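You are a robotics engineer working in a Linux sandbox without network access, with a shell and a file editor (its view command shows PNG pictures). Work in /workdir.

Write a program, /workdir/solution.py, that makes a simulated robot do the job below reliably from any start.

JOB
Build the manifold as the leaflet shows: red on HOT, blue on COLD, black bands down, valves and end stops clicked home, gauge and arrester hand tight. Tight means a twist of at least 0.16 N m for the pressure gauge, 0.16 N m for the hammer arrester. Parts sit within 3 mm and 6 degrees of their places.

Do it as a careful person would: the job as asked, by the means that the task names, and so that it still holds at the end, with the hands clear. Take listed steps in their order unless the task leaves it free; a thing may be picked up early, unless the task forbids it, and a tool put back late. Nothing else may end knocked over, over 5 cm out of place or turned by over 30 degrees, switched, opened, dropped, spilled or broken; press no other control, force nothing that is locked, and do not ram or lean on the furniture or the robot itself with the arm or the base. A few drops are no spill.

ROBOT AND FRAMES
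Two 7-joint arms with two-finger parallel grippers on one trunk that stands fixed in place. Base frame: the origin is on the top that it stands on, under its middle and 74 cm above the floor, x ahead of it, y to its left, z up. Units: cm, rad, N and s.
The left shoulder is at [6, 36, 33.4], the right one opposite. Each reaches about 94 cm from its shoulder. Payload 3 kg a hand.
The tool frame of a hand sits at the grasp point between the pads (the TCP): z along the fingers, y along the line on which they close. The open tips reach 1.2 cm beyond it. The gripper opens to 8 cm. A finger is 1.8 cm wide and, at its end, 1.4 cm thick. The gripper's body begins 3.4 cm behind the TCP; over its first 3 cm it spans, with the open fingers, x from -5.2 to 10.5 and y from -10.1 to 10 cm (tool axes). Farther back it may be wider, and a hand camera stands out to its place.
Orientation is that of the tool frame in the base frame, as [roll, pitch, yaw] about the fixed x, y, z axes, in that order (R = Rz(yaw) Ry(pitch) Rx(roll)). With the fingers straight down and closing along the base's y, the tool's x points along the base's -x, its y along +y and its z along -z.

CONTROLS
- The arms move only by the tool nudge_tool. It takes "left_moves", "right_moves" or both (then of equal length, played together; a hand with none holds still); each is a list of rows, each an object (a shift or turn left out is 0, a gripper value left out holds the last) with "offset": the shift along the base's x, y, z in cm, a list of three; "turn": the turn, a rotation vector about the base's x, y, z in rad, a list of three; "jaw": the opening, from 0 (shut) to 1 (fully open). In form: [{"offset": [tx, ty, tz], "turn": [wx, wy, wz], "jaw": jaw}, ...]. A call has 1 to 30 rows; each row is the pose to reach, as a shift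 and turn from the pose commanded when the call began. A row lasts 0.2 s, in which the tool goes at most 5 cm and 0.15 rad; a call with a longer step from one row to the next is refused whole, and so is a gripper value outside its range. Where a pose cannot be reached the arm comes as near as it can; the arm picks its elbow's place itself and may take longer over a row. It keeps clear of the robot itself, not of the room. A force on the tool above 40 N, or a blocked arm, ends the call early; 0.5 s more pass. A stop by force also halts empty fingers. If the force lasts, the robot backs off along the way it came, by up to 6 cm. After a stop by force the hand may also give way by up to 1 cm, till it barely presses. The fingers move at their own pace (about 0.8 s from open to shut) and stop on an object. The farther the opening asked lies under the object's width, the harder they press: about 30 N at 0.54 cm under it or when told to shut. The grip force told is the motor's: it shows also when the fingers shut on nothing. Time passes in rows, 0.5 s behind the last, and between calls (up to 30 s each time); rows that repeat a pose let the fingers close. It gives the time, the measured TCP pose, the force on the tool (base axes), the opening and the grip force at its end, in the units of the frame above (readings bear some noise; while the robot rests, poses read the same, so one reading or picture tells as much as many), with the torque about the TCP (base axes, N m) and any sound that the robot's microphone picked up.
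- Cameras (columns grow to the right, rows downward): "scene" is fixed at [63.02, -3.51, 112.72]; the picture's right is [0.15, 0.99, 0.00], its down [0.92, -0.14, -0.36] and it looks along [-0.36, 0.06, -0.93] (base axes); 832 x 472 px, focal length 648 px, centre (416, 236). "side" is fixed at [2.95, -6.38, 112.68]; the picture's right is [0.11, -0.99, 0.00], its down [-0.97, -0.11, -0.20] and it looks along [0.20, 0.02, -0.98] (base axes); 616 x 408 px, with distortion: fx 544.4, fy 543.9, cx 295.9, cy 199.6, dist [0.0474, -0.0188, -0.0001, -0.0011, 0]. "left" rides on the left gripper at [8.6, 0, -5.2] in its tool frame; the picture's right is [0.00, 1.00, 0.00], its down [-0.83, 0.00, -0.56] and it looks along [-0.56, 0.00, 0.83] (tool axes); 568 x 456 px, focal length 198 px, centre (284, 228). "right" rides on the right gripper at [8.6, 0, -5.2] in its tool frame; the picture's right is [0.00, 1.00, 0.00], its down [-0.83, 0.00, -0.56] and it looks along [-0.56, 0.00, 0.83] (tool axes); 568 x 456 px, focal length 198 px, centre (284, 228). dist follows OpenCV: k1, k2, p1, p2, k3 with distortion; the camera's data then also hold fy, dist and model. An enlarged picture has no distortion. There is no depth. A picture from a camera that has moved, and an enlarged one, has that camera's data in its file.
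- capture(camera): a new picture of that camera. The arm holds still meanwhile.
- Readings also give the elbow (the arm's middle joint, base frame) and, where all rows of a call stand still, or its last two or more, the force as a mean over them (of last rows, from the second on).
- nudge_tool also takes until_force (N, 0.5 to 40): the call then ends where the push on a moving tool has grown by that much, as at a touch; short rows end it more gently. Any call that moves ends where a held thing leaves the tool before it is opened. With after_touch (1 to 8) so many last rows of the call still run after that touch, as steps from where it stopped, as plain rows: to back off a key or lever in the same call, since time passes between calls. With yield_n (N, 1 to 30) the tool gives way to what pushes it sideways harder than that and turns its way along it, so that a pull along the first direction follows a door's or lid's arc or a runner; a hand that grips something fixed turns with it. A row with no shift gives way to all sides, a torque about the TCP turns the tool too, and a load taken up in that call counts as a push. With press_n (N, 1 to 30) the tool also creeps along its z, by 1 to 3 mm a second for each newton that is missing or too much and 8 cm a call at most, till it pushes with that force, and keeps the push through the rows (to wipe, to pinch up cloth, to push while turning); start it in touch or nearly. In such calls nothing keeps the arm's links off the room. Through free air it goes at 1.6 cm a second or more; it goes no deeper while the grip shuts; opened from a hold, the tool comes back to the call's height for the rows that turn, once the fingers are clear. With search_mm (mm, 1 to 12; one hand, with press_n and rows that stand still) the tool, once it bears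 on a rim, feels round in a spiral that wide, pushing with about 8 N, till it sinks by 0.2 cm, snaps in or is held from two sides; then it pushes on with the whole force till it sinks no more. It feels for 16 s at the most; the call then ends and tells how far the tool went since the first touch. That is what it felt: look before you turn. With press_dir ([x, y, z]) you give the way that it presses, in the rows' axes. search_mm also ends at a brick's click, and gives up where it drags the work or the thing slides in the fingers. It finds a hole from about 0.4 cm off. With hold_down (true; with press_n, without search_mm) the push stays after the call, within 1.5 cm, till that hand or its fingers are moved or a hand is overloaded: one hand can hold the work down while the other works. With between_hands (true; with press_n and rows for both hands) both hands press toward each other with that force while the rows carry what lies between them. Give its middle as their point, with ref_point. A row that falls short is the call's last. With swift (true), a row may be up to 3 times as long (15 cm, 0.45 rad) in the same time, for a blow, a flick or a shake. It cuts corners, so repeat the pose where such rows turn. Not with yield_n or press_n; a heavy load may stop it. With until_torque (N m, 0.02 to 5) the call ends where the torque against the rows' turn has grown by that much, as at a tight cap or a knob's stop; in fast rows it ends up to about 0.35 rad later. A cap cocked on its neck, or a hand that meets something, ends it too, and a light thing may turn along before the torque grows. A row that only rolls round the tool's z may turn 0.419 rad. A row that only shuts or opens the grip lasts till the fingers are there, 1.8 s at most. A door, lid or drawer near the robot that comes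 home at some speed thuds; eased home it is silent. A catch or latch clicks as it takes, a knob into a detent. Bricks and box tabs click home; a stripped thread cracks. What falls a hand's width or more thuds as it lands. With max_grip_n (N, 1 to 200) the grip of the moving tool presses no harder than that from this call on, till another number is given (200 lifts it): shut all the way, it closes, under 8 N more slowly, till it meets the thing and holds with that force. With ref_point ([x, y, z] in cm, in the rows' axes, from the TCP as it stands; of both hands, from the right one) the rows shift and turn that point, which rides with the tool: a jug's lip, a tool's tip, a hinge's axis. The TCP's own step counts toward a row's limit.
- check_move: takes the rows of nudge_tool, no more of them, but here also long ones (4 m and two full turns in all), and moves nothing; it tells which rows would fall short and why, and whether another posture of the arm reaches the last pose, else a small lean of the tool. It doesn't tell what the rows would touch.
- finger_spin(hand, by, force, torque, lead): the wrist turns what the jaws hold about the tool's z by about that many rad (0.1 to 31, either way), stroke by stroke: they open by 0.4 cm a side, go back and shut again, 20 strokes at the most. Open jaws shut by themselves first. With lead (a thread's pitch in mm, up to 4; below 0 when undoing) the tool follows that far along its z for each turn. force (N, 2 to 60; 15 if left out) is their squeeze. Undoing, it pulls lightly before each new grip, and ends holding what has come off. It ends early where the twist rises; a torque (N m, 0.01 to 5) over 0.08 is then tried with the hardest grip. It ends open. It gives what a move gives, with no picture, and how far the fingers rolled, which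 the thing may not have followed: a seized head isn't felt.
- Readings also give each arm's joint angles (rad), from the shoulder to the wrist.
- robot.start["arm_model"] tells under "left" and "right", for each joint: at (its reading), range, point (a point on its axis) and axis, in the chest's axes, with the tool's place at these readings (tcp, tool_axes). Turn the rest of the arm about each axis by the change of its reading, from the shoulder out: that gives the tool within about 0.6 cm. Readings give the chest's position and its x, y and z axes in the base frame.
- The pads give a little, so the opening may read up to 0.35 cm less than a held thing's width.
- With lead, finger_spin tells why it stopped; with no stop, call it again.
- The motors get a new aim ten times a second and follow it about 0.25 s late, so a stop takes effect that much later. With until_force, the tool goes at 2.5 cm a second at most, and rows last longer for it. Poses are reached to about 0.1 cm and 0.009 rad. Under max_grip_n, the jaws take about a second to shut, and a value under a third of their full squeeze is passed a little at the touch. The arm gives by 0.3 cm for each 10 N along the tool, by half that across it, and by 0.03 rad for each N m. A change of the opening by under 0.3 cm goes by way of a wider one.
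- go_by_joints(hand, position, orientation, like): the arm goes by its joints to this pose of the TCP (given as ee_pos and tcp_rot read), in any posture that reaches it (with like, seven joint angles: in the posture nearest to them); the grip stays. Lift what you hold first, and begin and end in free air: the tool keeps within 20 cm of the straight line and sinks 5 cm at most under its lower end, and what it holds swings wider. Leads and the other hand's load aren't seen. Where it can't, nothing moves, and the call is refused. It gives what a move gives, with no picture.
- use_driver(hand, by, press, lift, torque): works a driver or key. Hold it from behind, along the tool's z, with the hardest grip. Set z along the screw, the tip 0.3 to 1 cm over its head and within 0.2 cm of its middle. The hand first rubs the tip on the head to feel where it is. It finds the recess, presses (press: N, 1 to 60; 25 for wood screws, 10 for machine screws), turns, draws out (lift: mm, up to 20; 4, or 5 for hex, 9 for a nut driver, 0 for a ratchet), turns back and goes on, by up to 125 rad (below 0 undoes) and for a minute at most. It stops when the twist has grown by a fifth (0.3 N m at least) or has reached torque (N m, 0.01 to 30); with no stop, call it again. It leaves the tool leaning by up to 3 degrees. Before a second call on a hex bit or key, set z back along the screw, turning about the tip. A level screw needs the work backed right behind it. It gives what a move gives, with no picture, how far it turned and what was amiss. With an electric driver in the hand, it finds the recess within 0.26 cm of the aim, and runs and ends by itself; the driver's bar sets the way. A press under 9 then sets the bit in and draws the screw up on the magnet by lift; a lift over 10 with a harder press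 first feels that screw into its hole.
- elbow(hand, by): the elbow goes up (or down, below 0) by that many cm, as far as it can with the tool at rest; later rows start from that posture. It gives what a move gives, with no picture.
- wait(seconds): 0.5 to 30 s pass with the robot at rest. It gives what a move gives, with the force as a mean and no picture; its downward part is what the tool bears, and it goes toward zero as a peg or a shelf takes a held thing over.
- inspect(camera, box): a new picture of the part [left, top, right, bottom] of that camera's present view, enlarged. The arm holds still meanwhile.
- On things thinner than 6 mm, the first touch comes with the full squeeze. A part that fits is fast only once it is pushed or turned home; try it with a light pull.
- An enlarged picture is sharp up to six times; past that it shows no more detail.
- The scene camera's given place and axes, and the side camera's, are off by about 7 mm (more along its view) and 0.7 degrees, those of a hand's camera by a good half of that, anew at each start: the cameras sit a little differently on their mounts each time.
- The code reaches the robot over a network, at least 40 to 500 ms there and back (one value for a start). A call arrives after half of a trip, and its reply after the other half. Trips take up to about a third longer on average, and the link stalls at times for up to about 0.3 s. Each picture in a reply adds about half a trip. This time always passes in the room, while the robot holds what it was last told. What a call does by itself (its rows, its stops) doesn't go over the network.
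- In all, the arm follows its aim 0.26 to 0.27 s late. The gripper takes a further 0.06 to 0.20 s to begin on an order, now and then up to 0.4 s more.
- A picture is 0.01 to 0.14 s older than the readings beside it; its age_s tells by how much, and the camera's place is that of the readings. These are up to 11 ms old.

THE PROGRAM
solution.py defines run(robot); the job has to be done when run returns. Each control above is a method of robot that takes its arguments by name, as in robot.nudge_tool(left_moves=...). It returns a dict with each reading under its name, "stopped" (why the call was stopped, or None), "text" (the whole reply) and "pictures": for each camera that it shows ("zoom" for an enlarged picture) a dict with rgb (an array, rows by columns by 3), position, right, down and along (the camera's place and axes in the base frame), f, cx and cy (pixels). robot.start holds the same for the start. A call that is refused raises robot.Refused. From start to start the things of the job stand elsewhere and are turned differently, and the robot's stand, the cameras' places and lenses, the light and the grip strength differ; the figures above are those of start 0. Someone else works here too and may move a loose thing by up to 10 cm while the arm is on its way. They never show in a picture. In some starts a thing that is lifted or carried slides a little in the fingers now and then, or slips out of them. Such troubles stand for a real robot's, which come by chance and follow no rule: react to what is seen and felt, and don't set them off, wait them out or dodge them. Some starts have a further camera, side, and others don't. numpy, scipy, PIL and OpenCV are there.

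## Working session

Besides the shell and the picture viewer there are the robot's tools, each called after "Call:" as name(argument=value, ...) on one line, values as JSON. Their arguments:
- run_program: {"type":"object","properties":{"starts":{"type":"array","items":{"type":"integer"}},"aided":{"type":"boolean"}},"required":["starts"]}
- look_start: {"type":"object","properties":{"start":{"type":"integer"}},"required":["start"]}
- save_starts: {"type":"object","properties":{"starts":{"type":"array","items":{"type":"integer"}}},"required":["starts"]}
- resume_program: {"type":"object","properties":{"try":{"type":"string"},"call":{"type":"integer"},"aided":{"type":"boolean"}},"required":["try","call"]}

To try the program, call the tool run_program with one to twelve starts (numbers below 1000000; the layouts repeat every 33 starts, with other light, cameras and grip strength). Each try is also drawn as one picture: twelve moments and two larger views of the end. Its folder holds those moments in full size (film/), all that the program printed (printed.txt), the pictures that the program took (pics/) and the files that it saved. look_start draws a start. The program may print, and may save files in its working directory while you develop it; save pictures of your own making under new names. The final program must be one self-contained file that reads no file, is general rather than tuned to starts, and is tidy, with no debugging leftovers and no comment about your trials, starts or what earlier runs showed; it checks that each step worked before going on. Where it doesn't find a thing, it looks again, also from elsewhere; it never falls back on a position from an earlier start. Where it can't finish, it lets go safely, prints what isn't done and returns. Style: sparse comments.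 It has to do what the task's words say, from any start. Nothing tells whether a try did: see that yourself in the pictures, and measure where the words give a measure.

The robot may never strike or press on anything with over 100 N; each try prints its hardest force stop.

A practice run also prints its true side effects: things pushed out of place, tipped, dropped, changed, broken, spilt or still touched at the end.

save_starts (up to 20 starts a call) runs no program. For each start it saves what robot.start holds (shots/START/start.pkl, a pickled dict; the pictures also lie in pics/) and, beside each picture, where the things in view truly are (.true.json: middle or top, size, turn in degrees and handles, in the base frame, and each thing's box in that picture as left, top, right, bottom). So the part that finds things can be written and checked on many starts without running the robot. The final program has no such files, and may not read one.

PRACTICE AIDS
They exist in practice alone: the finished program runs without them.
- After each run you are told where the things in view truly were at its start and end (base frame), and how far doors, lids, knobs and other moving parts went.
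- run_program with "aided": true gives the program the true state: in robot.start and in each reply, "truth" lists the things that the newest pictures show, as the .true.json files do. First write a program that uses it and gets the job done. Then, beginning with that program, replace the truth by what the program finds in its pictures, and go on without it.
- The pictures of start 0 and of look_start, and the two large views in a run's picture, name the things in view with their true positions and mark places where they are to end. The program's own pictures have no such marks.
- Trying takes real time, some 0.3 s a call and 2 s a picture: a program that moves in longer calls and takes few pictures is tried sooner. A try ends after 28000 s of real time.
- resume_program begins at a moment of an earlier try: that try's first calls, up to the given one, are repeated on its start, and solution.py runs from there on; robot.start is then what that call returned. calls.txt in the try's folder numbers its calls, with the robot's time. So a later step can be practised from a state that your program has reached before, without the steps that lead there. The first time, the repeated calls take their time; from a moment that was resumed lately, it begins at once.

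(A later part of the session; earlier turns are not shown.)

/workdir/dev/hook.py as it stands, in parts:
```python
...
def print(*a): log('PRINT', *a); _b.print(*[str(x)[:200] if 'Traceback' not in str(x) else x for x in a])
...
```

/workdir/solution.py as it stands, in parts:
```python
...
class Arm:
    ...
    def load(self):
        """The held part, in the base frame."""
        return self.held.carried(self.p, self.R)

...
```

Call:
run_program(starts=[1007,1010,1012,1014,1015,1017,1019,1020,1022,1025,1028,1033])

```text
start 1007: the program ran to its end; ended at 1849 s after 1147 calls; force stops 0; side effects: none; picture: runs/058_start1007/film.png
truly, at the start (base frame, cm): red riser pipe middle [45.0, -34.5, 4.8], turned -90.0 degrees; blue riser pipe middle [45.0, -27.5, 4.8], turned -90.0 degrees; blue riser pipe middle [45.0, -20.5, 4.8], turned -90.0 degrees; red riser pipe middle [37.5, -34.5, 4.8], turned -90.0 degrees; blue riser pipe middle [37.5, -27.5, 4.8], turned -90.0 degrees; red riser pipe middle [37.5, -20.5, 4.8], turned -90.0 degrees; red stop valve middle [23.5, 39.0, 3.9], turned -90.0 degrees; blue stop valve middle [23.5, 32.0, 3.9], turned -90.0 degrees; blue stop valve middle [23.5, 25.0, 3.9], turned -90.0 degrees; red stop valve middle [34.8, 37.0, 3.9], turned -102.0 degrees; blue stop valve middle [31.0, 32.0, 3.9], turned -90.0 degrees; red stop valve middle [34.6, 23.8, 3.9], turned 44.0 degrees; push-fit end stop middle [22.6, -17.5, 2.2], turned -10.0 degrees; push-fit end stop middle [20.7, -28.1, 2.2], turned -101.0 degrees; push-fit end stop middle [12.4, -21.1, 1.3], turned 153.0 degrees; push-fit end stop middle [32.2, -17.8, 2.2], turned 148.0 degrees
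truly, at the end (base frame, cm): red riser pipe middle [37.2, 5.6, 15.8], turned -36.0 degrees; blue riser pipe middle [27.6, 5.6, 15.7], turned -36.0 degrees; blue riser pipe middle [27.6, -1.4, 15.8], turned -52.0 degrees; red riser pipe middle [37.3, -8.3, 15.8], turned -46.0 degrees; blue riser pipe middle [27.7, -8.4, 15.7], turned -57.0 degrees; red riser pipe middle [37.3, -1.3, 15.9], turned -67.0 degrees; red stop valve middle [36.8, -8.3, 10.7], turned -91.0 degrees; blue stop valve middle [27.2, -8.4, 10.7], turned -90.0 degrees; blue stop valve middle [27.1, -1.4, 10.7], turned -90.0 degrees; red stop valve middle [36.7, -1.3, 10.8], turned -91.0 degrees; blue stop valve middle [27.1, 5.6, 10.7], turned -91.0 degrees; red stop valve middle [36.7, 5.7, 10.7], turned -91.0 degrees; push-fit end stop middle [27.7, -8.4, 19.1], turned -36.0 degrees; push-fit end stop middle [27.6, 5.6, 19.1], turned -68.0 degrees; push-fit end stop middle [27.5, -1.4, 19.1], turned 86.0 degrees; push-fit end stop middle [37.3, -8.3, 19.2], turned 127.0 degrees
valve 3 on COLD: the valve slipped out of the fingers
The manifold is built.

start 1010: the program ran to its end; ended at 1717 s after 1109 calls; force stops 1, the hardest at 40 N; side effects: none; picture: runs/058_start1010/film.png
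truly, at the start (base frame, cm): red riser pipe middle [45.0, -34.5, 4.8], turned -90.0 degrees; blue riser pipe middle [45.0, -27.5, 4.8], turned -90.0 degrees; blue riser pipe middle [45.0, -20.5, 4.8], turned -90.0 degrees; red riser pipe middle [37.5, -34.5, 4.8], turned -90.0 degrees; blue riser pipe middle [37.5, -27.5, 4.8], turned -90.0 degrees; red riser pipe middle [37.5, -20.5, 4.8], turned -90.0 degrees; red stop valve middle [23.5, 39.0, 3.9], turned -90.0 degrees; blue stop valve middle [22.5, 32.0, 3.9], turned -8.0 degrees; blue stop valve middle [23.5, 25.0, 3.9], turned -90.0 degrees; red stop valve middle [31.0, 39.0, 3.9], turned -90.0 degrees; blue stop valve middle [30.0, 32.3, 3.9], turned -50.0 degrees; red stop valve middle [31.0, 25.0, 3.9], turned -90.0 degrees; push-fit end stop middle [11.5, -20.4, 1.3], turned -106.0 degrees; push-fit end stop middle [7.8, -15.6, 1.3], turned -87.0 degrees; push-fit end stop middle [17.4, -40.1, 2.2], turned -84.0 degrees; push-fit end stop middle [31.7, -17.6, 2.2], turned 82.0 degrees
truly, at the end (base frame, cm): red riser pipe middle [37.2, 5.8, 15.8], turned -40.0 degrees; blue riser pipe middle [27.5, 5.7, 15.8], turned -35.0 degrees; blue riser pipe middle [27.6, -1.3, 15.8], turned -52.0 degrees; red riser pipe middle [37.3, -8.2, 15.8], turned -50.0 degrees; blue riser pipe middle [27.6, -8.2, 15.8], turned -57.0 degrees; red riser pipe middle [37.2, -1.2, 15.8], turned -67.0 degrees; red stop valve middle [36.8, -8.2, 10.7], turned -88.0 degrees; blue stop valve middle [27.2, -8.3, 10.7], turned -88.0 degrees; blue stop valve middle [27.1, -1.3, 10.7], turned -91.0 degrees; red stop valve middle [36.7, -1.2, 10.7], turned -90.0 degrees; blue stop valve middle [27.0, 5.7, 10.7], turned -90.0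 degrees; red stop valve middle [36.6, 5.8, 10.7], turned -90.0 degrees; push-fit end stop middle [27.7, -1.2, 19.2], turned -126.0 degrees; push-fit end stop middle [27.5, 5.8, 19.1], turned -59.0 degrees; push-fit end stop middle [27.6, -8.1, 19.1], turned -136.0 degrees; push-fit end stop middle [37.2, -1.2, 19.1], turned 91.0 degrees
The manifold is built.

start 1012: the program ran to its end; ended at 2091 s after 1258 calls; force stops 0; side effects: none; picture: runs/058_start1012/film.png
truly, at the start (base frame, cm): red riser pipe middle [45.0, -34.5, 4.8], turned -90.0 degrees; blue riser pipe middle [45.0, -27.5, 4.8], turned -90.0 degrees; blue riser pipe middle [45.0, -20.5, 4.8], turned -90.0 degrees; red riser pipe middle [37.5, -34.5, 4.8], turned -90.0 degrees; blue riser pipe middle [37.5, -27.5, 4.8], turned -90.0 degrees; red riser pipe middle [37.5, -20.5, 4.8], turned -90.0 degrees; red stop valve middle [23.5, 39.0, 3.9], turned -90.0 degrees; blue stop valve middle [25.3, 33.7, 3.9], turned -86.0 degrees; blue stop valve middle [24.9, 24.4, 3.9], turned -58.0 degrees; red stop valve middle [36.7, 38.1, 3.9], turned 40.0 degrees; blue stop valve middle [31.0, 32.0, 3.9], turned -90.0 degrees; red stop valve middle [31.0, 25.0, 3.9], turned -90.0 degrees; push-fit end stop middle [13.5, -17.0, 1.1], turned -86.0 degrees; push-fit end stop middle [17.2, -28.1, 2.2], turned -151.0 degrees; push-fit end stop middle [24.4, -39.5, 2.2], turned -41.0 degrees; push-fit end stop middle [48.9, -13.2, 2.2], turned -39.0 degrees
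truly, at the end (base frame, cm): red riser pipe middle [37.1, -1.5, 15.8], turned -41.0 degrees; blue riser pipe middle [27.5, -1.4, 15.8], turned -41.0 degrees; blue riser pipe middle [27.5, 5.6, 15.8], turned -47.0 degrees; red riser pipe middle [37.1, -8.3, 15.9], turned -51.0 degrees; blue riser pipe middle [27.7, -8.5, 15.8], turned -57.0 degrees; red riser pipe middle [37.2, 5.6, 15.8], turned -63.0 degrees; red stop valve middle [36.7, -8.3, 10.8], turned -91.0 degrees; blue stop valve middle [27.1, -1.4, 10.7], turned -90.0 degrees; blue stop valve middle [27.1, -8.4, 10.8], turned -90.0 degrees; red stop valve middle [36.6, 5.6, 10.7], turned -91.0 degrees; blue stop valve middle [27.0, 5.6, 10.7], turned -91.0 degrees; red stop valve middle [36.6, -1.4, 10.7], turned -91.0 degrees; push-fit end stop middle [27.8, -8.6, 19.2], turned -59.0 degrees; push-fit end stop middle [27.5, -1.4, 19.1], turned -84.0 degrees; push-fit end stop middle [27.5, 5.6, 19.1], turned 38.0 degrees; push-fit end stop middle [37.1, -8.3, 19.2], turned 49.0 degrees
end stop 2 on COLD: the end stop is not where it was
The manifold is built.

start 1014: the program ran to its end; ended at 2029 s after 1192 calls; force stops 0; side effects: none; picture: runs/058_start1014/film.png
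truly, at the start (base frame, cm): red riser pipe middle [45.0, -34.5, 4.8], turned -90.0 degrees; blue riser pipe middle [45.0, -27.5, 4.8], turned -90.0 degrees; blue riser pipe middle [45.0, -20.5, 4.8], turned -90.0 degrees; red riser pipe middle [37.5, -34.5, 4.8], turned -90.0 degrees; blue riser pipe middle [37.5, -27.5, 4.8], turned -90.0 degrees; red riser pipe middle [37.5, -20.5, 4.8], turned -90.0 degrees; red stop valve middle [23.5, 39.0, 3.9], turned -90.0 degrees; blue stop valve middle [23.5, 32.0, 3.9], turned -90.0 degrees; blue stop valve middle [23.5, 25.0, 3.9], turned -90.0 degrees; red stop valve middle [31.0, 39.0, 3.9], turned -90.0 degrees; blue stop valve middle [31.0, 32.0, 3.9], turned -90.0 degrees; red stop valve middle [31.7, 26.6, 3.9], turned 107.0 degrees; push-fit end stop middle [21.2, -22.3, 2.2], turned 83.0 degrees; push-fit end stop middle [14.2, -22.9, 1.2], turned -91.0 degrees; push-fit end stop middle [25.5, -39.6, 2.2], turned 24.0 degrees; push-fit end stop middle [30.7, -21.4, 2.2], turned -141.0 degrees
truly, at the end (base frame, cm): red riser pipe middle [37.2, 5.6, 15.7], turned -38.0 degrees; blue riser pipe middle [27.7, -1.5, 15.8], turned -42.0 degrees; blue riser pipe middle [27.7, 5.5, 15.8], turned -47.0 degrees; red riser pipe middle [37.4, -8.4, 15.8], turned -52.0 degrees; blue riser pipe middle [27.6, -8.3, 15.8], turned -58.0 degrees; red riser pipe middle [37.3, -1.4, 15.7], turned -68.0 degrees; red stop valve middle [36.8, -8.4, 10.7], turned -91.0 degrees; blue stop valve middle [27.1, -8.4, 10.7], turned -90.0 degrees; blue stop valve middle [27.1, -1.5, 10.7], turned -90.0 degrees; red stop valve middle [36.7, 5.6, 10.7], turned -90.0 degrees; blue stop valve middle [27.1, 5.6, 10.7], turned -90.0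 degrees; red stop valve middle [36.7, -1.4, 10.7], turned -90.0 degrees; push-fit end stop middle [27.7, -1.6, 19.2], turned 152.0 degrees; push-fit end stop middle [27.6, -8.3, 19.1], turned 179.0 degrees; push-fit end stop middle [27.7, 5.5, 19.2], turned 91.0 degrees; push-fit end stop middle [37.3, -1.4, 19.1], turned -128.0 degrees
valve 3 on HOT: the valve slipped out of the fingers
The manifold is built.

start 1015: the program ran to its end; ended at 1910 s after 1160 calls; force stops 0; side effects: none; picture: runs/058_start1015/film.png
truly, at the start (base frame, cm): red riser pipe middle [50.0, -34.5, 4.8], turned -90.0 degrees; blue riser pipe middle [50.0, -27.5, 4.8], turned -90.0 degrees; blue riser pipe middle [50.0, -20.5, 4.8], turned -90.0 degrees; red riser pipe middle [42.5, -34.5, 4.8], turned -90.0 degrees; blue riser pipe middle [42.5, -27.5, 4.8], turned -90.0 degrees; red riser pipe middle [42.5, -20.5, 4.8], turned -90.0 degrees; red stop valve middle [28.5, 39.0, 3.9], turned -90.0 degrees; blue stop valve middle [28.5, 32.0, 3.9], turned -90.0 degrees; blue stop valve middle [28.5, 25.0, 3.9], turned -90.0 degrees; red stop valve middle [36.0, 39.0, 3.9], turned -90.0 degrees; blue stop valve middle [36.0, 32.0, 3.9], turned -90.0 degrees; red stop valve middle [36.0, 25.0, 3.9], turned -90.0 degrees; push-fit end stop middle [29.9, -22.4, 2.2], turned -127.0 degrees; push-fit end stop middle [22.6, -26.7, 2.2], turned 68.0 degrees; push-fit end stop middle [24.6, -43.2, 1.3], turned 8.0 degrees; push-fit end stop middle [37.3, -19.3, 2.2], turned 87.0 degrees
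truly, at the end (base frame, cm): red riser pipe middle [42.2, -8.4, 15.8], turned -54.0 degrees; blue riser pipe middle [32.6, -1.5, 15.8], turned -45.0 degrees; blue riser pipe middle [32.5, 5.5, 15.8], turned -51.0 degrees; red riser pipe middle [42.1, -1.4, 15.8], turned -45.0 degrees; blue riser pipe middle [32.6, -8.4, 15.8], turned -38.0 degrees; red riser pipe middle [42.0, 5.6, 15.8], turned -67.0 degrees; red stop valve middle [41.7, -8.3, 10.7], turned -89.0 degrees; blue stop valve middle [32.1, -8.4, 10.7], turned -91.0 degrees; blue stop valve middle [32.0, -1.5, 10.7], turned -90.0 degrees; red stop valve middle [41.6, -1.3, 10.7], turned -91.0 degrees; blue stop valve middle [31.9, 5.6, 10.7], turned -92.0 degrees; red stop valve middle [41.5, 5.7, 10.7], turned -91.0 degrees; push-fit end stop middle [42.0, 5.6, 19.2], turned -94.0 degrees; push-fit end stop middle [32.6, -1.5, 19.1], turned 173.0 degrees; push-fit end stop middle [32.5, -8.4, 19.1], turned 51.0 degrees; push-fit end stop middle [32.5, 5.5, 19.1], turned -129.0 degrees
The manifold is built.

start 1017: the program ran to its end; ended at 2316 s after 1225 calls; force stops 0; side effects: none; picture: runs/058_start1017/film.png
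truly, at the start (base frame, cm): red riser pipe middle [50.0, -34.5, 4.8], turned -90.0 degrees; blue riser pipe middle [50.0, -27.5, 4.8], turned -90.0 degrees; blue riser pipe middle [50.0, -20.5, 4.8], turned -90.0 degrees; red riser pipe middle [42.5, -34.5, 4.8], turned -90.0 degrees; blue riser pipe middle [42.5, -27.5, 4.8], turned -90.0 degrees; red riser pipe middle [42.5, -20.5, 4.8], turned -90.0 degrees; red stop valve middle [28.5, 39.0, 3.9], turned -90.0 degrees; blue stop valve middle [28.5, 32.0, 3.9], turned -90.0 degrees; blue stop valve middle [28.5, 25.0, 3.9], turned -90.0 degrees; red stop valve middle [40.0, 38.8, 3.9], turned -31.0 degrees; blue stop valve middle [35.9, 30.8, 3.9], turned -158.0 degrees; red stop valve middle [37.8, 24.3, 3.9], turned -176.0 degrees; push-fit end stop middle [21.8, -14.8, 2.2], turned 157.0 degrees; push-fit end stop middle [24.6, -26.4, 2.2], turned 27.0 degrees; push-fit end stop middle [21.7, -37.3, 2.2], turned 147.0 degrees; push-fit end stop middle [36.0, -17.1, 2.2], turned 168.0 degrees
truly, at the end (base frame, cm): red riser pipe middle [42.2, -1.6, 15.8], turned -51.0 degrees; blue riser pipe middle [32.7, -8.6, 15.8], turned -52.0 degrees; blue riser pipe middle [32.8, -1.6, 15.8], turned -57.0 degrees; red riser pipe middle [42.2, 5.4, 15.7], turned -40.0 degrees; blue riser pipe middle [32.7, 5.3, 15.8], turned -49.0 degrees; red riser pipe middle [42.2, -8.5, 15.8], turned -79.0 degrees; red stop valve middle [41.8, -8.5, 10.7], turned -91.0 degrees; blue stop valve middle [32.2, -8.6, 10.8], turned -91.0 degrees; blue stop valve middle [32.2, -1.5, 10.7], turned -91.0 degrees; red stop valve middle [41.7, -1.5, 10.7], turned -89.0 degrees; blue stop valve middle [32.1, 5.4, 10.7], turned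 -88.0 degrees; red stop valve middle [41.7, 5.4, 10.7], turned -88.0 degrees; push-fit end stop middle [32.7, 5.3, 19.1], turned -141.0 degrees; push-fit end stop middle [32.8, -1.6, 19.2], turned 100.0 degrees; push-fit end stop middle [32.7, -8.6, 19.2], turned -160.0 degrees; push-fit end stop middle [42.2, -8.5, 19.1], turned 177.0 degrees
The manifold is built.

start 1019: the program ran to its end; ended at 1727 s after 1122 calls; force stops 0; side effects: none; picture: runs/058_start1019/film.png
truly, at the start (base frame, cm): red riser pipe middle [45.0, -34.5, 4.8], turned -90.0 degrees; blue riser pipe middle [45.0, -27.5, 4.8], turned -90.0 degrees; blue riser pipe middle [45.0, -20.5, 4.8], turned -90.0 degrees; red riser pipe middle [37.5, -34.5, 4.8], turned -90.0 degrees; blue riser pipe middle [37.5, -27.5, 4.8], turned -90.0 degrees; red riser pipe middle [37.5, -20.5, 4.8], turned -90.0 degrees; red stop valve middle [23.5, 39.0, 3.9], turned -90.0 degrees; blue stop valve middle [23.5, 32.0, 3.9], turned -90.0 degrees; blue stop valve middle [23.5, 25.0, 3.9], turned -90.0 degrees; red stop valve middle [32.6, 40.0, 3.9], turned 162.0 degrees; blue stop valve middle [30.3, 32.0, 3.9], turned -19.0 degrees; red stop valve middle [31.0, 25.0, 3.9], turned -90.0 degrees; push-fit end stop middle [21.4, -19.5, 2.2], turned -33.0 degrees; push-fit end stop middle [19.9, -28.0, 2.2], turned -35.0 degrees; push-fit end stop middle [19.4, -38.6, 2.2], turned 112.0 degrees; push-fit end stop middle [33.5, -20.1, 2.2], turned 92.0 degrees
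truly, at the end (base frame, cm): red riser pipe middle [37.3, -1.5, 15.8], turned -39.0 degrees; blue riser pipe middle [27.6, -1.5, 15.7], turned -42.0 degrees; blue riser pipe middle [27.7, 5.5, 15.8], turned -47.0 degrees; red riser pipe middle [37.3, -8.4, 15.8], turned -50.0 degrees; blue riser pipe middle [27.7, -8.4, 15.8], turned -51.0 degrees; red riser pipe middle [37.2, 5.5, 15.7], turned -63.0 degrees; red stop valve middle [36.8, -8.4, 10.7], turned -90.0 degrees; blue stop valve middle [27.2, -8.5, 10.7], turned -91.0 degrees; blue stop valve middle [27.1, -1.5, 10.7], turned -90.0 degrees; red stop valve middle [36.7, -1.4, 10.7], turned -92.0 degrees; blue stop valve middle [27.1, 5.5, 10.7], turned -90.0 degrees; red stop valve middle [36.7, 5.6, 10.7], turned -90.0 degrees; push-fit end stop middle [27.7, 5.4, 19.2], turned 25.0 degrees; push-fit end stop middle [37.3, -8.4, 19.1], turned -88.0 degrees; push-fit end stop middle [27.6, -1.5, 19.1], turned 175.0 degrees; push-fit end stop middle [27.7, -8.4, 19.1], turned 175.0 degrees
The manifold is built.

start 1020: the program ran to its end; ended at 1655 s after 1096 calls; force stops 0; side effects: none; picture: runs/058_start1020/film.png
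truly, at the start (base frame, cm): red riser pipe middle [45.0, -34.5, 4.8], turned -90.0 degrees; blue riser pipe middle [45.0, -27.5, 4.8], turned -90.0 degrees; blue riser pipe middle [45.0, -20.5, 4.8], turned -90.0 degrees; red riser pipe middle [37.5, -34.5, 4.8], turned -90.0 degrees; blue riser pipe middle [37.5, -27.5, 4.8], turned -90.0 degrees; red riser pipe middle [37.5, -20.5, 4.8], turned -90.0 degrees; red stop valve middle [23.5, 39.0, 3.9], turned -90.0 degrees; blue stop valve middle [22.4, 34.1, 3.9], turned -78.0 degrees; blue stop valve middle [23.2, 21.7, 3.9], turned -114.0 degrees; red stop valve middle [31.0, 39.0, 3.9], turned -90.0 degrees; blue stop valve middle [31.0, 32.0, 3.9], turned -90.0 degrees; red stop valve middle [31.0, 25.0, 3.9], turned -90.0 degrees; push-fit end stop middle [19.6, -21.4, 2.2], turned 38.0 degrees; push-fit end stop middle [19.4, -26.7, 2.2], turned 127.0 degrees; push-fit end stop middle [23.8, -39.8, 2.2], turned -78.0 degrees; push-fit end stop middle [28.3, -18.1, 2.2], turned -141.0 degrees
truly, at the end (base frame, cm): red riser pipe middle [37.1, 5.6, 15.7], turned -40.0 degrees; blue riser pipe middle [27.7, -1.5, 15.9], turned -41.0 degrees; blue riser pipe middle [27.5, 5.5, 15.8], turned -46.0 degrees; red riser pipe middle [37.3, -8.3, 15.8], turned -51.0 degrees; blue riser pipe middle [27.7, -8.4, 15.8], turned -57.0 degrees; red riser pipe middle [37.2, -1.4, 15.8], turned -66.0 degrees; red stop valve middle [36.7, -8.4, 10.7], turned -89.0 degrees; blue stop valve middle [27.1, -1.4, 10.8], turned -90.0 degrees; blue stop valve middle [27.1, -8.5, 10.7], turned -88.0 degrees; red stop valve middle [36.7, -1.4, 10.7], turned -90.0 degrees; blue stop valve middle [27.0, 5.6, 10.7], turned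 -89.0 degrees; red stop valve middle [36.6, 5.6, 10.7], turned -92.0 degrees; push-fit end stop middle [27.8, -1.5, 19.2], turned 93.0 degrees; push-fit end stop middle [27.7, -8.4, 19.1], turned 67.0 degrees; push-fit end stop middle [37.3, -8.3, 19.1], turned -109.0 degrees; push-fit end stop middle [27.5, 5.5, 19.1], turned -92.0 degrees
The manifold is built.

start 1022: the program ran to its end; ended at 1860 s after 1237 calls; force stops 0; side effects: none; picture: runs/058_start1022/film.png
truly, at the start (base frame, cm): red riser pipe middle [45.0, -34.5, 4.8], turned -90.0 degrees; blue riser pipe middle [45.0, -27.5, 4.8], turned -90.0 degrees; blue riser pipe middle [45.0, -20.5, 4.8], turned -90.0 degrees; red riser pipe middle [37.5, -34.5, 4.8], turned -90.0 degrees; blue riser pipe middle [37.5, -27.5, 4.8], turned -90.0 degrees; red riser pipe middle [37.5, -20.5, 4.8], turned -90.0 degrees; red stop valve middle [23.5, 39.0, 3.9], turned -90.0 degrees; blue stop valve middle [25.0, 31.8, 3.9], turned -40.0 degrees; blue stop valve middle [23.5, 25.0, 3.9], turned -90.0 degrees; red stop valve middle [31.0, 39.0, 3.9], turned -90.0 degrees; blue stop valve middle [31.0, 32.0, 3.9], turned -90.0 degrees; red stop valve middle [31.0, 25.0, 3.9], turned -90.0 degrees; push-fit end stop middle [18.5, -17.9, 2.2], turned -25.0 degrees; push-fit end stop middle [24.8, -29.9, 2.2], turned 87.0 degrees; push-fit end stop middle [27.0, -38.0, 2.2], turned 92.0 degrees; push-fit end stop middle [30.6, -21.8, 2.2], turned 80.0 degrees
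truly, at the end (base frame, cm): red riser pipe middle [37.3, 5.6, 15.8], turned -41.0 degrees; blue riser pipe middle [27.6, -1.5, 15.7], turned -35.0 degrees; blue riser pipe middle [27.7, 5.6, 15.7], turned -46.0 degrees; red riser pipe middle [37.3, -8.5, 15.8], turned -51.0 degrees; blue riser pipe middle [27.8, -8.4, 15.8], turned -57.0 degrees; red riser pipe middle [37.3, -1.4, 15.7], turned -67.0 degrees; red stop valve middle [36.8, -8.4, 10.7], turned -90.0 degrees; blue stop valve middle [27.2, -8.4, 10.7], turned -90.0 degrees; blue stop valve middle [27.1, -1.4, 10.7], turned -91.0 degrees; red stop valve middle [36.7, -1.4, 10.7], turned -90.0 degrees; blue stop valve middle [27.1, 5.6, 10.7], turned -90.0 degrees; red stop valve middle [36.7, 5.6, 10.7], turned -91.0 degrees; push-fit end stop middle [27.8, -8.4, 19.1], turned 24.0 degrees; push-fit end stop middle [27.6, -1.5, 19.1], turned 145.0 degrees; push-fit end stop middle [27.6, 5.5, 19.1], turned 130.0 degrees; push-fit end stop middle [37.3, 5.6, 19.2], turned 104.0 degrees
end stop 3 on HOT: the end stop is not where it was
The manifold is built.

start 1025: the program ran to its end; ended at 2014 s after 1222 calls; force stops 0; side effects: none; picture: runs/058_start1025/film.png
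truly, at the start (base frame, cm): red riser pipe middle [50.0, -34.5, 4.8], turned -90.0 degrees; blue riser pipe middle [50.0, -27.5, 4.8], turned -90.0 degrees; blue riser pipe middle [50.0, -20.5, 4.8], turned -90.0 degrees; red riser pipe middle [42.5, -34.5, 4.8], turned -90.0 degrees; blue riser pipe middle [42.5, -27.5, 4.8], turned -90.0 degrees; red riser pipe middle [42.5, -20.5, 4.8], turned -90.0 degrees; red stop valve middle [27.1, 40.2, 3.9], turned -124.0 degrees; blue stop valve middle [28.5, 32.0, 3.9], turned -90.0 degrees; blue stop valve middle [28.5, 25.0, 3.9], turned -90.0 degrees; red stop valve middle [35.7, 40.7, 3.9], turned -156.0 degrees; blue stop valve middle [36.0, 32.0, 3.9], turned -90.0 degrees; red stop valve middle [36.0, 25.0, 3.9], turned -90.0 degrees; push-fit end stop middle [27.5, -20.5, 2.2], turned -90.0 degrees; push-fit end stop middle [31.6, -27.9, 2.2], turned -84.0 degrees; push-fit end stop middle [24.2, -33.6, 2.2], turned 24.0 degrees; push-fit end stop middle [36.9, -16.9, 2.2], turned 152.0 degrees
truly, at the end (base frame, cm): red riser pipe middle [42.3, -8.4, 15.8], turned -52.0 degrees; blue riser pipe middle [32.7, -8.4, 15.7], turned -51.0 degrees; blue riser pipe middle [32.6, 5.6, 15.9], turned -54.0 degrees; red riser pipe middle [42.3, -1.4, 15.8], turned -45.0 degrees; blue riser pipe middle [32.6, -1.4, 15.9], turned -52.0 degrees; red riser pipe middle [42.2, 5.6, 15.9], turned -67.0 degrees; red stop valve middle [41.7, -8.4, 10.7], turned -89.0 degrees; blue stop valve middle [32.1, -8.4, 10.7], turned -91.0 degrees; blue stop valve middle [32.1, -1.4, 10.8], turned -90.0 degrees; red stop valve middle [41.7, -1.3, 10.7], turned -93.0 degrees; blue stop valve middle [32.1, 5.6, 10.8], turned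 -91.0 degrees; red stop valve middle [41.7, 5.7, 10.8], turned -92.0 degrees; push-fit end stop middle [32.6, 5.6, 19.2], turned -32.0 degrees; push-fit end stop middle [42.3, -8.4, 19.1], turned -36.0 degrees; push-fit end stop middle [32.7, -8.4, 19.1], turned 148.0 degrees; push-fit end stop middle [32.6, -1.4, 19.2], turned 174.0 degrees
valve 3 on HOT: the valve slipped out of the fingers
The manifold is built.

start 1028: the program ran to its end; ended at 2325 s after 1417 calls; force stops 0; side effects: none; picture: runs/058_start1028/film.png
truly, at the start (base frame, cm): red riser pipe middle [45.0, -34.5, 4.8], turned -90.0 degrees; blue riser pipe middle [45.0, -27.5, 4.8], turned -90.0 degrees; blue riser pipe middle [45.0, -20.5, 4.8], turned -90.0 degrees; red riser pipe middle [37.5, -34.5, 4.8], turned -90.0 degrees; blue riser pipe middle [37.5, -27.5, 4.8], turned -90.0 degrees; red riser pipe middle [37.5, -20.5, 4.8], turned -90.0 degrees; red stop valve middle [23.5, 39.0, 3.9], turned -90.0 degrees; blue stop valve middle [23.5, 32.0, 3.9], turned -90.0 degrees; blue stop valve middle [23.5, 25.0, 3.9], turned -90.0 degrees; red stop valve middle [31.0, 39.0, 3.9], turned -90.0 degrees; blue stop valve middle [31.0, 32.0, 3.9], turned -90.0 degrees; red stop valve middle [30.9, 26.3, 3.9], turned 30.0 degrees; push-fit end stop middle [11.2, -21.4, 1.3], turned -123.0 degrees; push-fit end stop middle [23.6, -28.2, 2.2], turned 39.0 degrees; push-fit end stop middle [25.0, -40.2, 2.2], turned 103.0 degrees; push-fit end stop middle [29.0, -20.5, 2.2], turned -90.0 degrees
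truly, at the end (base frame, cm): red riser pipe middle [37.3, 5.6, 15.8], turned -36.0 degrees; blue riser pipe middle [27.7, -1.4, 15.8], turned -41.0 degrees; blue riser pipe middle [27.7, 5.6, 15.8], turned -47.0 degrees; red riser pipe middle [37.3, -8.4, 15.8], turned -43.0 degrees; blue riser pipe middle [27.7, -8.3, 15.8], turned -57.0 degrees; red riser pipe middle [37.3, -1.3, 15.7], turned -67.0 degrees; red stop valve middle [36.8, -8.3, 10.7], turned -91.0 degrees; blue stop valve middle [27.2, -8.4, 10.7], turned -90.0 degrees; blue stop valve middle [27.2, -1.4, 10.7], turned -91.0 degrees; red stop valve middle [36.8, 5.7, 10.7], turned -90.0 degrees; blue stop valve middle [27.2, 5.6, 10.7], turned -90.0 degrees; red stop valve middle [36.8, -1.3, 10.7], turned -88.0 degrees; push-fit end stop middle [64.5, -24.4, 1.2], turned -19.0 degrees; push-fit end stop middle [27.7, -1.4, 19.2], turned 62.0 degrees; push-fit end stop middle [37.3, -1.3, 19.1], turned -114.0 degrees; push-fit end stop middle [37.3, 5.6, 19.1], turned -76.0 degrees
end stop 3 on HOT: the end stop slipped out of the fingers
end stop 3 on COLD: the end stop slipped out of the fingers
end stop 3 on COLD: the end stop slipped out of the fingers
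Stopped: no end stop is in sight and in reach
Not done: end stop 3 on COLD

start 1033: the program ran to its end; ended at 1661 s after 1107 calls; force stops 0; side effects: none; picture: runs/058_start1033/film.png
truly, at the start (base frame, cm): red riser pipe middle [45.0, -34.5, 4.8], turned -90.0 degrees; blue riser pipe middle [45.0, -27.5, 4.8], turned -90.0 degrees; blue riser pipe middle [45.0, -20.5, 4.8], turned -90.0 degrees; red riser pipe middle [37.5, -34.5, 4.8], turned -90.0 degrees; blue riser pipe middle [37.5, -27.5, 4.8], turned -90.0 degrees; red riser pipe middle [37.5, -20.5, 4.8], turned -90.0 degrees; red stop valve middle [23.5, 39.0, 3.9], turned -90.0 degrees; blue stop valve middle [23.5, 32.0, 3.9], turned -90.0 degrees; blue stop valve middle [23.5, 25.0, 3.9], turned -90.0 degrees; red stop valve middle [33.6, 39.9, 3.9], turned 30.0 degrees; blue stop valve middle [31.0, 32.0, 3.9], turned -90.0 degrees; red stop valve middle [29.9, 24.1, 3.9], turned -87.0 degrees; push-fit end stop middle [11.8, -14.3, 1.3], turned 84.0 degrees; push-fit end stop middle [17.6, -23.5, 2.2], turned 120.0 degrees; push-fit end stop middle [22.5, -40.9, 2.2], turned 71.0 degrees; push-fit end stop middle [30.5, -17.7, 2.2], turned -173.0 degrees
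truly, at the end (base frame, cm): red riser pipe middle [37.2, -1.5, 15.8], turned -42.0 degrees; blue riser pipe middle [27.6, -1.4, 15.8], turned -32.0 degrees; blue riser pipe middle [27.6, 5.5, 15.9], turned -48.0 degrees; red riser pipe middle [37.2, -8.5, 15.7], turned -47.0 degrees; blue riser pipe middle [27.6, -8.4, 15.8], turned -57.0 degrees; red riser pipe middle [37.2, 5.4, 15.8], turned -63.0 degrees; red stop valve middle [36.7, -8.4, 10.7], turned -90.0 degrees; blue stop valve middle [27.1, -8.5, 10.7], turned -91.0 degrees; blue stop valve middle [27.1, -1.4, 10.7], turned -92.0 degrees; red stop valve middle [36.7, 5.5, 10.7], turned -90.0 degrees; blue stop valve middle [27.1, 5.5, 10.8], turned -89.0 degrees; red stop valve middle [36.7, -1.4, 10.7], turned -90.0 degrees; push-fit end stop middle [27.6, 5.5, 19.2], turned 113.0 degrees; push-fit end stop middle [27.6, -8.4, 19.1], turned 77.0 degrees; push-fit end stop middle [27.6, -1.4, 19.1], turned 88.0 degrees; push-fit end stop middle [37.2, -8.5, 19.1], turned -166.0 degrees
end stop 2 on COLD: the end stop slipped out of the fingers
The manifold is built.
```

```bash
cd /workdir; tail -3 runs/058_start1028/calls.txt; sed -n 361,480p solution.py; cat dev/drop.py; python3 - <<'E'
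import glob,cv2,numpy as np,os,json
def proj(j,P):
    d=np.atleast_2d(P)-j['position']; z=np.maximum(d@j['along'],.1)
    return np.c_[j['cx']+j['f']*(d@j['right'])/z, j['cy']+j['f']*(d@j['down'])/z]
fs=sorted(glob.glob('runs/058_start1028/pics/*zoom.png'),key=lambda f:int(os.path.basename(f).split('_')[0]))[-64:]
ims=[]
for f in fs:
    j=json.load(open(f[:-4]+'.json')); u=proj(j,np.array([64.5,-24.4,1.2]))[0]
    if 0<u[0]<568 and 0<u[1]<456:
        im=cv2.imread(f); cv2.circle(im,(int(u[0]),int(u[1])),28,(0,255,0),2); cv2.putText(im,os.path.basename(f)[:4],(5,25),0,.8,(0,255,255),2); ims.append(cv2.resize(im,(426,342)))
print(len(ims)); ims=ims[:12]; ims+=[ims[0]*0]*(-len(ims)%4)
cv2.imwrite('/tmp/lost.png',np.vstack([np.hstack(ims[i:i+4]) for i in range(0,len(ims),4)]))
E
```

```text
1415 2321.0 s check_move
1416 2324.0 s nudge_tool
1417 2325.3 s nudge_tool

    def __init__(self, views, known, ground):
        self.views, self.ground, self.maps = views, ground, []
        self.random = np.random.default_rng(0)
        for view in views:
            worth = np.concatenate([np.int8(view.materials(rows) @ WORTH[:WOOD].T * 80) for rows in np.array_split(view.rgb, 12)])
            worth[view.cover(known)] = 0
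            self.maps.append(worth)

    def explain(self, part):
        for view, worth in zip(self.views, self.maps):
            mask = view.cover(part.hulls(0.1))
            worth[mask] = np.minimum(worth[mask], 0)

    def seeds(self, low, high):
        """Places that look like metal or paint, or like the gauge, from all sides."""
        found = []
        images = [np.dstack([m[..., [BRASS, COPPER, PAINT]].max(-1), m[..., [WHITE, BLACK]].max(-1)]).clip(0).view(np.uint8)
                  for m in self.maps]
        for z in (1.5, 2.8, 4.2, 5.8):
            grid = plane(low, high, 0.4, z).astype(np.float32)
            total, count = 0, 0.2
            for view, image in zip(self.views, images):
                uv = view.project(grid)
                seen = (view.shows(uv) * view.trust(grid))[..., None]
                total, count = total + seen * sample(image, uv) / 80, count + seen
            for score, blur in zip(np.moveaxis(total / count, -1, 0), (1.0, 2.5)):
                score = ndi.gaussian_filter(score, blur) - 0.8 * ndi.gaussian_filter(score, 9.0)
                peaks = (score == ndi.maximum_filter(score, 5)) & (score > 0.3)
                found += zip(score[peaks] / blur, grid[peaks])
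        kept = []
        for _, point in sorted(found, key=lambda entry: -entry[0]):
            if all(np.linalg.norm((point - other)[:2]) > 1.5 for other in kept):
                kept.append(point)
        return kept

    def best_views(self, point):
        trust = np.array([v.trust(point) * v.sees(point) for v in self.views])
        return [(k, trust[k], np.linalg.norm(self.views[k].eye - point)) for k in np.argsort(-trust)[:5] if trust[k] > 0.15 * trust.max()]

    def score(self, shape, middles, axes, chosen, only=None):
        """For each pose, how well the pixels agree with the shape (-1 to 1), and the area that it shows."""
        points, colours, areas = shape.looks
        total, area, weights = 0, 0, 1e-6
        for k, trust, distance in chosen:
            view, worth = self.views[k], self.maps[k]
            towards = unit(view.eye - middles)
            tilt = np.rint(np.arccos((towards * axes).sum(1).clip(-1, 1)) / TILTS[1]).astype(int)
            uv = view.project(points[tilt] @ np.float32(frame(axes, towards)).transpose(0, 2, 1) + np.float32(middles)[:, None])
            u, v = view.cells(uv)
            says = worth[v, u, colours[tilt]] * view.shows(uv) / 80
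            counts = (points[tilt, :, 2] > shape.sunk - shape.length / 2) | (says > 0) | (axes[:, 2:] < 0.9)
            counts &= True if only is None else colours[tilt] == only
            inside = (says * counts)[:, :INSIDE].sum(1) / (counts[:, :INSIDE].sum(1) + 1e-6)
            total += trust * (inside - 0.6 * np.maximum(says[:, INSIDE:], 0).mean(1))
            area, weights = area + trust * areas[tilt] * distance ** 2 / ((view.eye - middles) ** 2).sum(1), weights + trust
        return total / weights, area / weights

    def try_shape(self, shape, seed, chosen):
        """The best standing, upside-down or lying pose of the shape near the seed."""
        rng, best = self.random, []
        for rise in {GAUGE: (1, 0.48, 0, -1), ARRESTER: (1, 0), RISER: (1, 0)}.get(shape, (1, 0, -1)):
            flat = np.sqrt(1 - rise ** 2)
            count = 300 if flat else 60
            axes = heading(rng.uniform(0, 7, count)) * flat + UP * rise
            middles = seed + rng.normal(0, 0.4 * shape.radius + 0.2, (count, 3))
            middles += axes * rng.uniform(-0.4, 0.4, (count, 1)) * shape.length
            rest = np.max((shape.length / 2 - shape.stack[:, :2]) * rise + shape.stack[:, 2:3] * flat)
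            middles[:, 2] = rest + rng.choice([0, 0.9, 0.9, 0.9, 2.8], count)
            for step, needed in ((0.4, -0.3), (0.3, 0.0), (0.2, 0.1), (0.12, 0.15), (0.07, 0.2), (0, 1)):
                match, area = self.score(shape, middles, axes, chosen)
                top = np.argsort(-match * area)[:5]
                if match.max() < needed:
                    break
                picks = np.r_[top, np.repeat(top, [16, 8, 5, 3, 3])]
                jitter = rng.normal(0, step, (2, len(picks), 3)) * (np.arange(len(picks)) >= 5)[:, None]
                middles = middles[picks] + jitter[0]
                axes = unit(axes[picks] + jitter[1] * flat * 2 / shape.length)
                middles[:, 2] = middles[:, 2].clip(rest - 0.3, rest + 3.2)
            p, R = middles[top[0]] - axes[top[0]] * shape.length / 2, frame(axes[top[0]], [0.8, 0.6, 0.013])
            best.append(((match[top[0]] + 0.04 * (rise == 1)) * area[top[0]], Part(shape, p, R)))
        return max(best, key=lambda entry: entry[0])[1]

    def merit(self, part):
        chosen = self.best_views(part.middle)
        if not chosen:
            return 0.0
        pose = part.shape, part.middle[None], part.R[None, :, 2], chosen
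        (part.match,), (area,) = self.score(*pose)
        telling = ({VALVE: WHITE, GAUGE: WHITE} if part.upright else {VALVE: PAINT, GAUGE: BRASS, RISER: BLACK}).get(part.shape)
        if part.match < (0.15 if part.shape is STOP else 0.28) or self.score(*pose, only=telling)[0][0] < 0.1:
            return 0.0
        return (part.match - 0.1) * area

    def parts(self, seeds, shapes):
        pool = []
        for seed in seeds:
            chosen = self.best_views(seed)
            if len(chosen) < min(2, len(self.views)):
                continue
            around = seed + box([-0.6] * 3, [0.6] * 3)
            seen = np.mean([self.views[k].colours(around).mean(0) for k, _, _ in chosen], 0)
            clues = {GAUGE: seen[BLACK] + seen[WHITE] - 0.4, ARRESTER: seen[COPPER], VALVE: seen[BRASS], RISER: seen[RED] + seen[BLUE],
                     STOP: seen[BRASS]}
            pool += [self.try_shape(shape, seed, chosen) for shape in SHAPES if shape in shapes and clues[shape] > 0.13]
        found = []
        while pool:
            merits = [self.merit(part) for part in pool]
            best = pool[int(np.argmax(merits))]
            pool = [part for part, merit in zip(pool, merits) if merit > 0 and part is not best]
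            if max(merits) <= 0:
                break
            best = settle(best, [self.views[k] for k, _, _ in self.best_views(best.middle)], all_hulls(found), self.ground)
            if best.match > 0.45:
                self.explain(best)
                found.append(best)
                pool = [part for part in pool if np.linalg.norm(part.middle - best.middle) > 1.6]
        return found


import sys; argv=sys.argv; sys.argv=['x']
exec(open('/workdir/dev/dry.py').read())
import io,contextlib
RUNS=['048_start%d'%s for s in (331,334,335,337,338,339,340,341,345,347,352)]+['047_start%d'%s for s in (89,87,33,36,39,45,47,52,51,61,46,53)]
def case(seed):
    rg=np.random.default_rng(seed); name=RUNS[rg.integers(len(RUNS))]; j=setup(name)
    k=rg.choice([0,1,1,*range(2,8),*range(2,8),9,12,*range(14,20),*range(14,20)]); seats=j.seats
    if os.environ.get('K'): k=rg.choice(eval(os.environ['K']))
    for s in seats[:k]:
        c=[p for p in j.loose if s.takes(p)]; j.loose.remove(c[rg.integers(len(c))]); s.part,s.fast=s.goal,True
    seat=seats[k]; c=[p for p in j.loose if seat.takes(p)]; part=c[rg.integers(len(c))]
    for p in c: j.loose.remove(p)
    for s in seats[k+1:]:
        if s.takes(part): seat.part,seat.fast=seat.goal,True; seat=s
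    bench=j.bench(); sh=part.shape
    def place(xy,ang,mode):
        lv=bench.height(j.ground.bare,xy)
        if mode==0: ax=heading(ang); q=replace(part,p=np.r_[xy[:2],lv+sh.radius]-ax*sh.length/2,R=frame(ax,turn(ax*roll)@UP))
        else: q=replace(part,p=np.r_[xy[:2],lv+sh.length*(mode<0)],R=frame(UP*mode,heading(ang)))
        pts=np.concatenate([q.at(z)+r*heading(np.arange(12)*np.pi/6)@q.R.T for lo,hi,r in sh.stack[:,:3] for z in (lo,(lo+hi)/2,hi)])
        ok=(pts[:,2]+.02>bench.height(bench.bare,pts)).all() and lv<1 and q.middle[1]>j.board.p[1]-40.5 and all(np.linalg.norm((q.middle-a.shoulder)[:2])>11 for a in j.arms)
        return q if ok else None
    while True:
        mode=rg.choice([0,0,0,1,-1]) if sh in (STOP,VALVE) else 0; roll=rg.uniform(-1.5,1.5)
        ang=rg.integers(4)*np.pi/2+rg.normal(0,.15) if rg.random()<.4 else rg.uniform(0,6.28)
        xy=part.middle+rg.normal(0,3,3); q=place(xy,ang,mode)
        if q: break
    for _ in range(int(rg.exponential(6)/.1) if mode==0 else 0):
        xy=xy+.1*heading(ang+np.pi/2); n=place(xy,ang,mode)
        if not n: break
        q=n
    j.loose.append(settle(q)); return name,j,seat,q
if argv[0].endswith('drop.py'):
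  for seed in (range(int(argv[1]),int(argv[2])) if len(argv)==3 else map(int,argv[1].split(','))):
    name,j,seat,q=case(seed); t=time.time(); out=io.StringIO(); j.loud=True
    with contextlib.redirect_stdout(out):
        try: j.persist(j.fit,seat); r='ok'
        except (Stuck,Setback) as e: r='STUCK %s'%e
    o=out.getvalue()
    print(seed,name[9:],q.shape.name[:3],_f(q.middle-j.board.p),'ax',_f(q.R[:,2]),r,'puts',o.count('put'),'%.0fs'%(time.time()-t),flush=True)
    if os.environ.get('V'): print(o)
18
```

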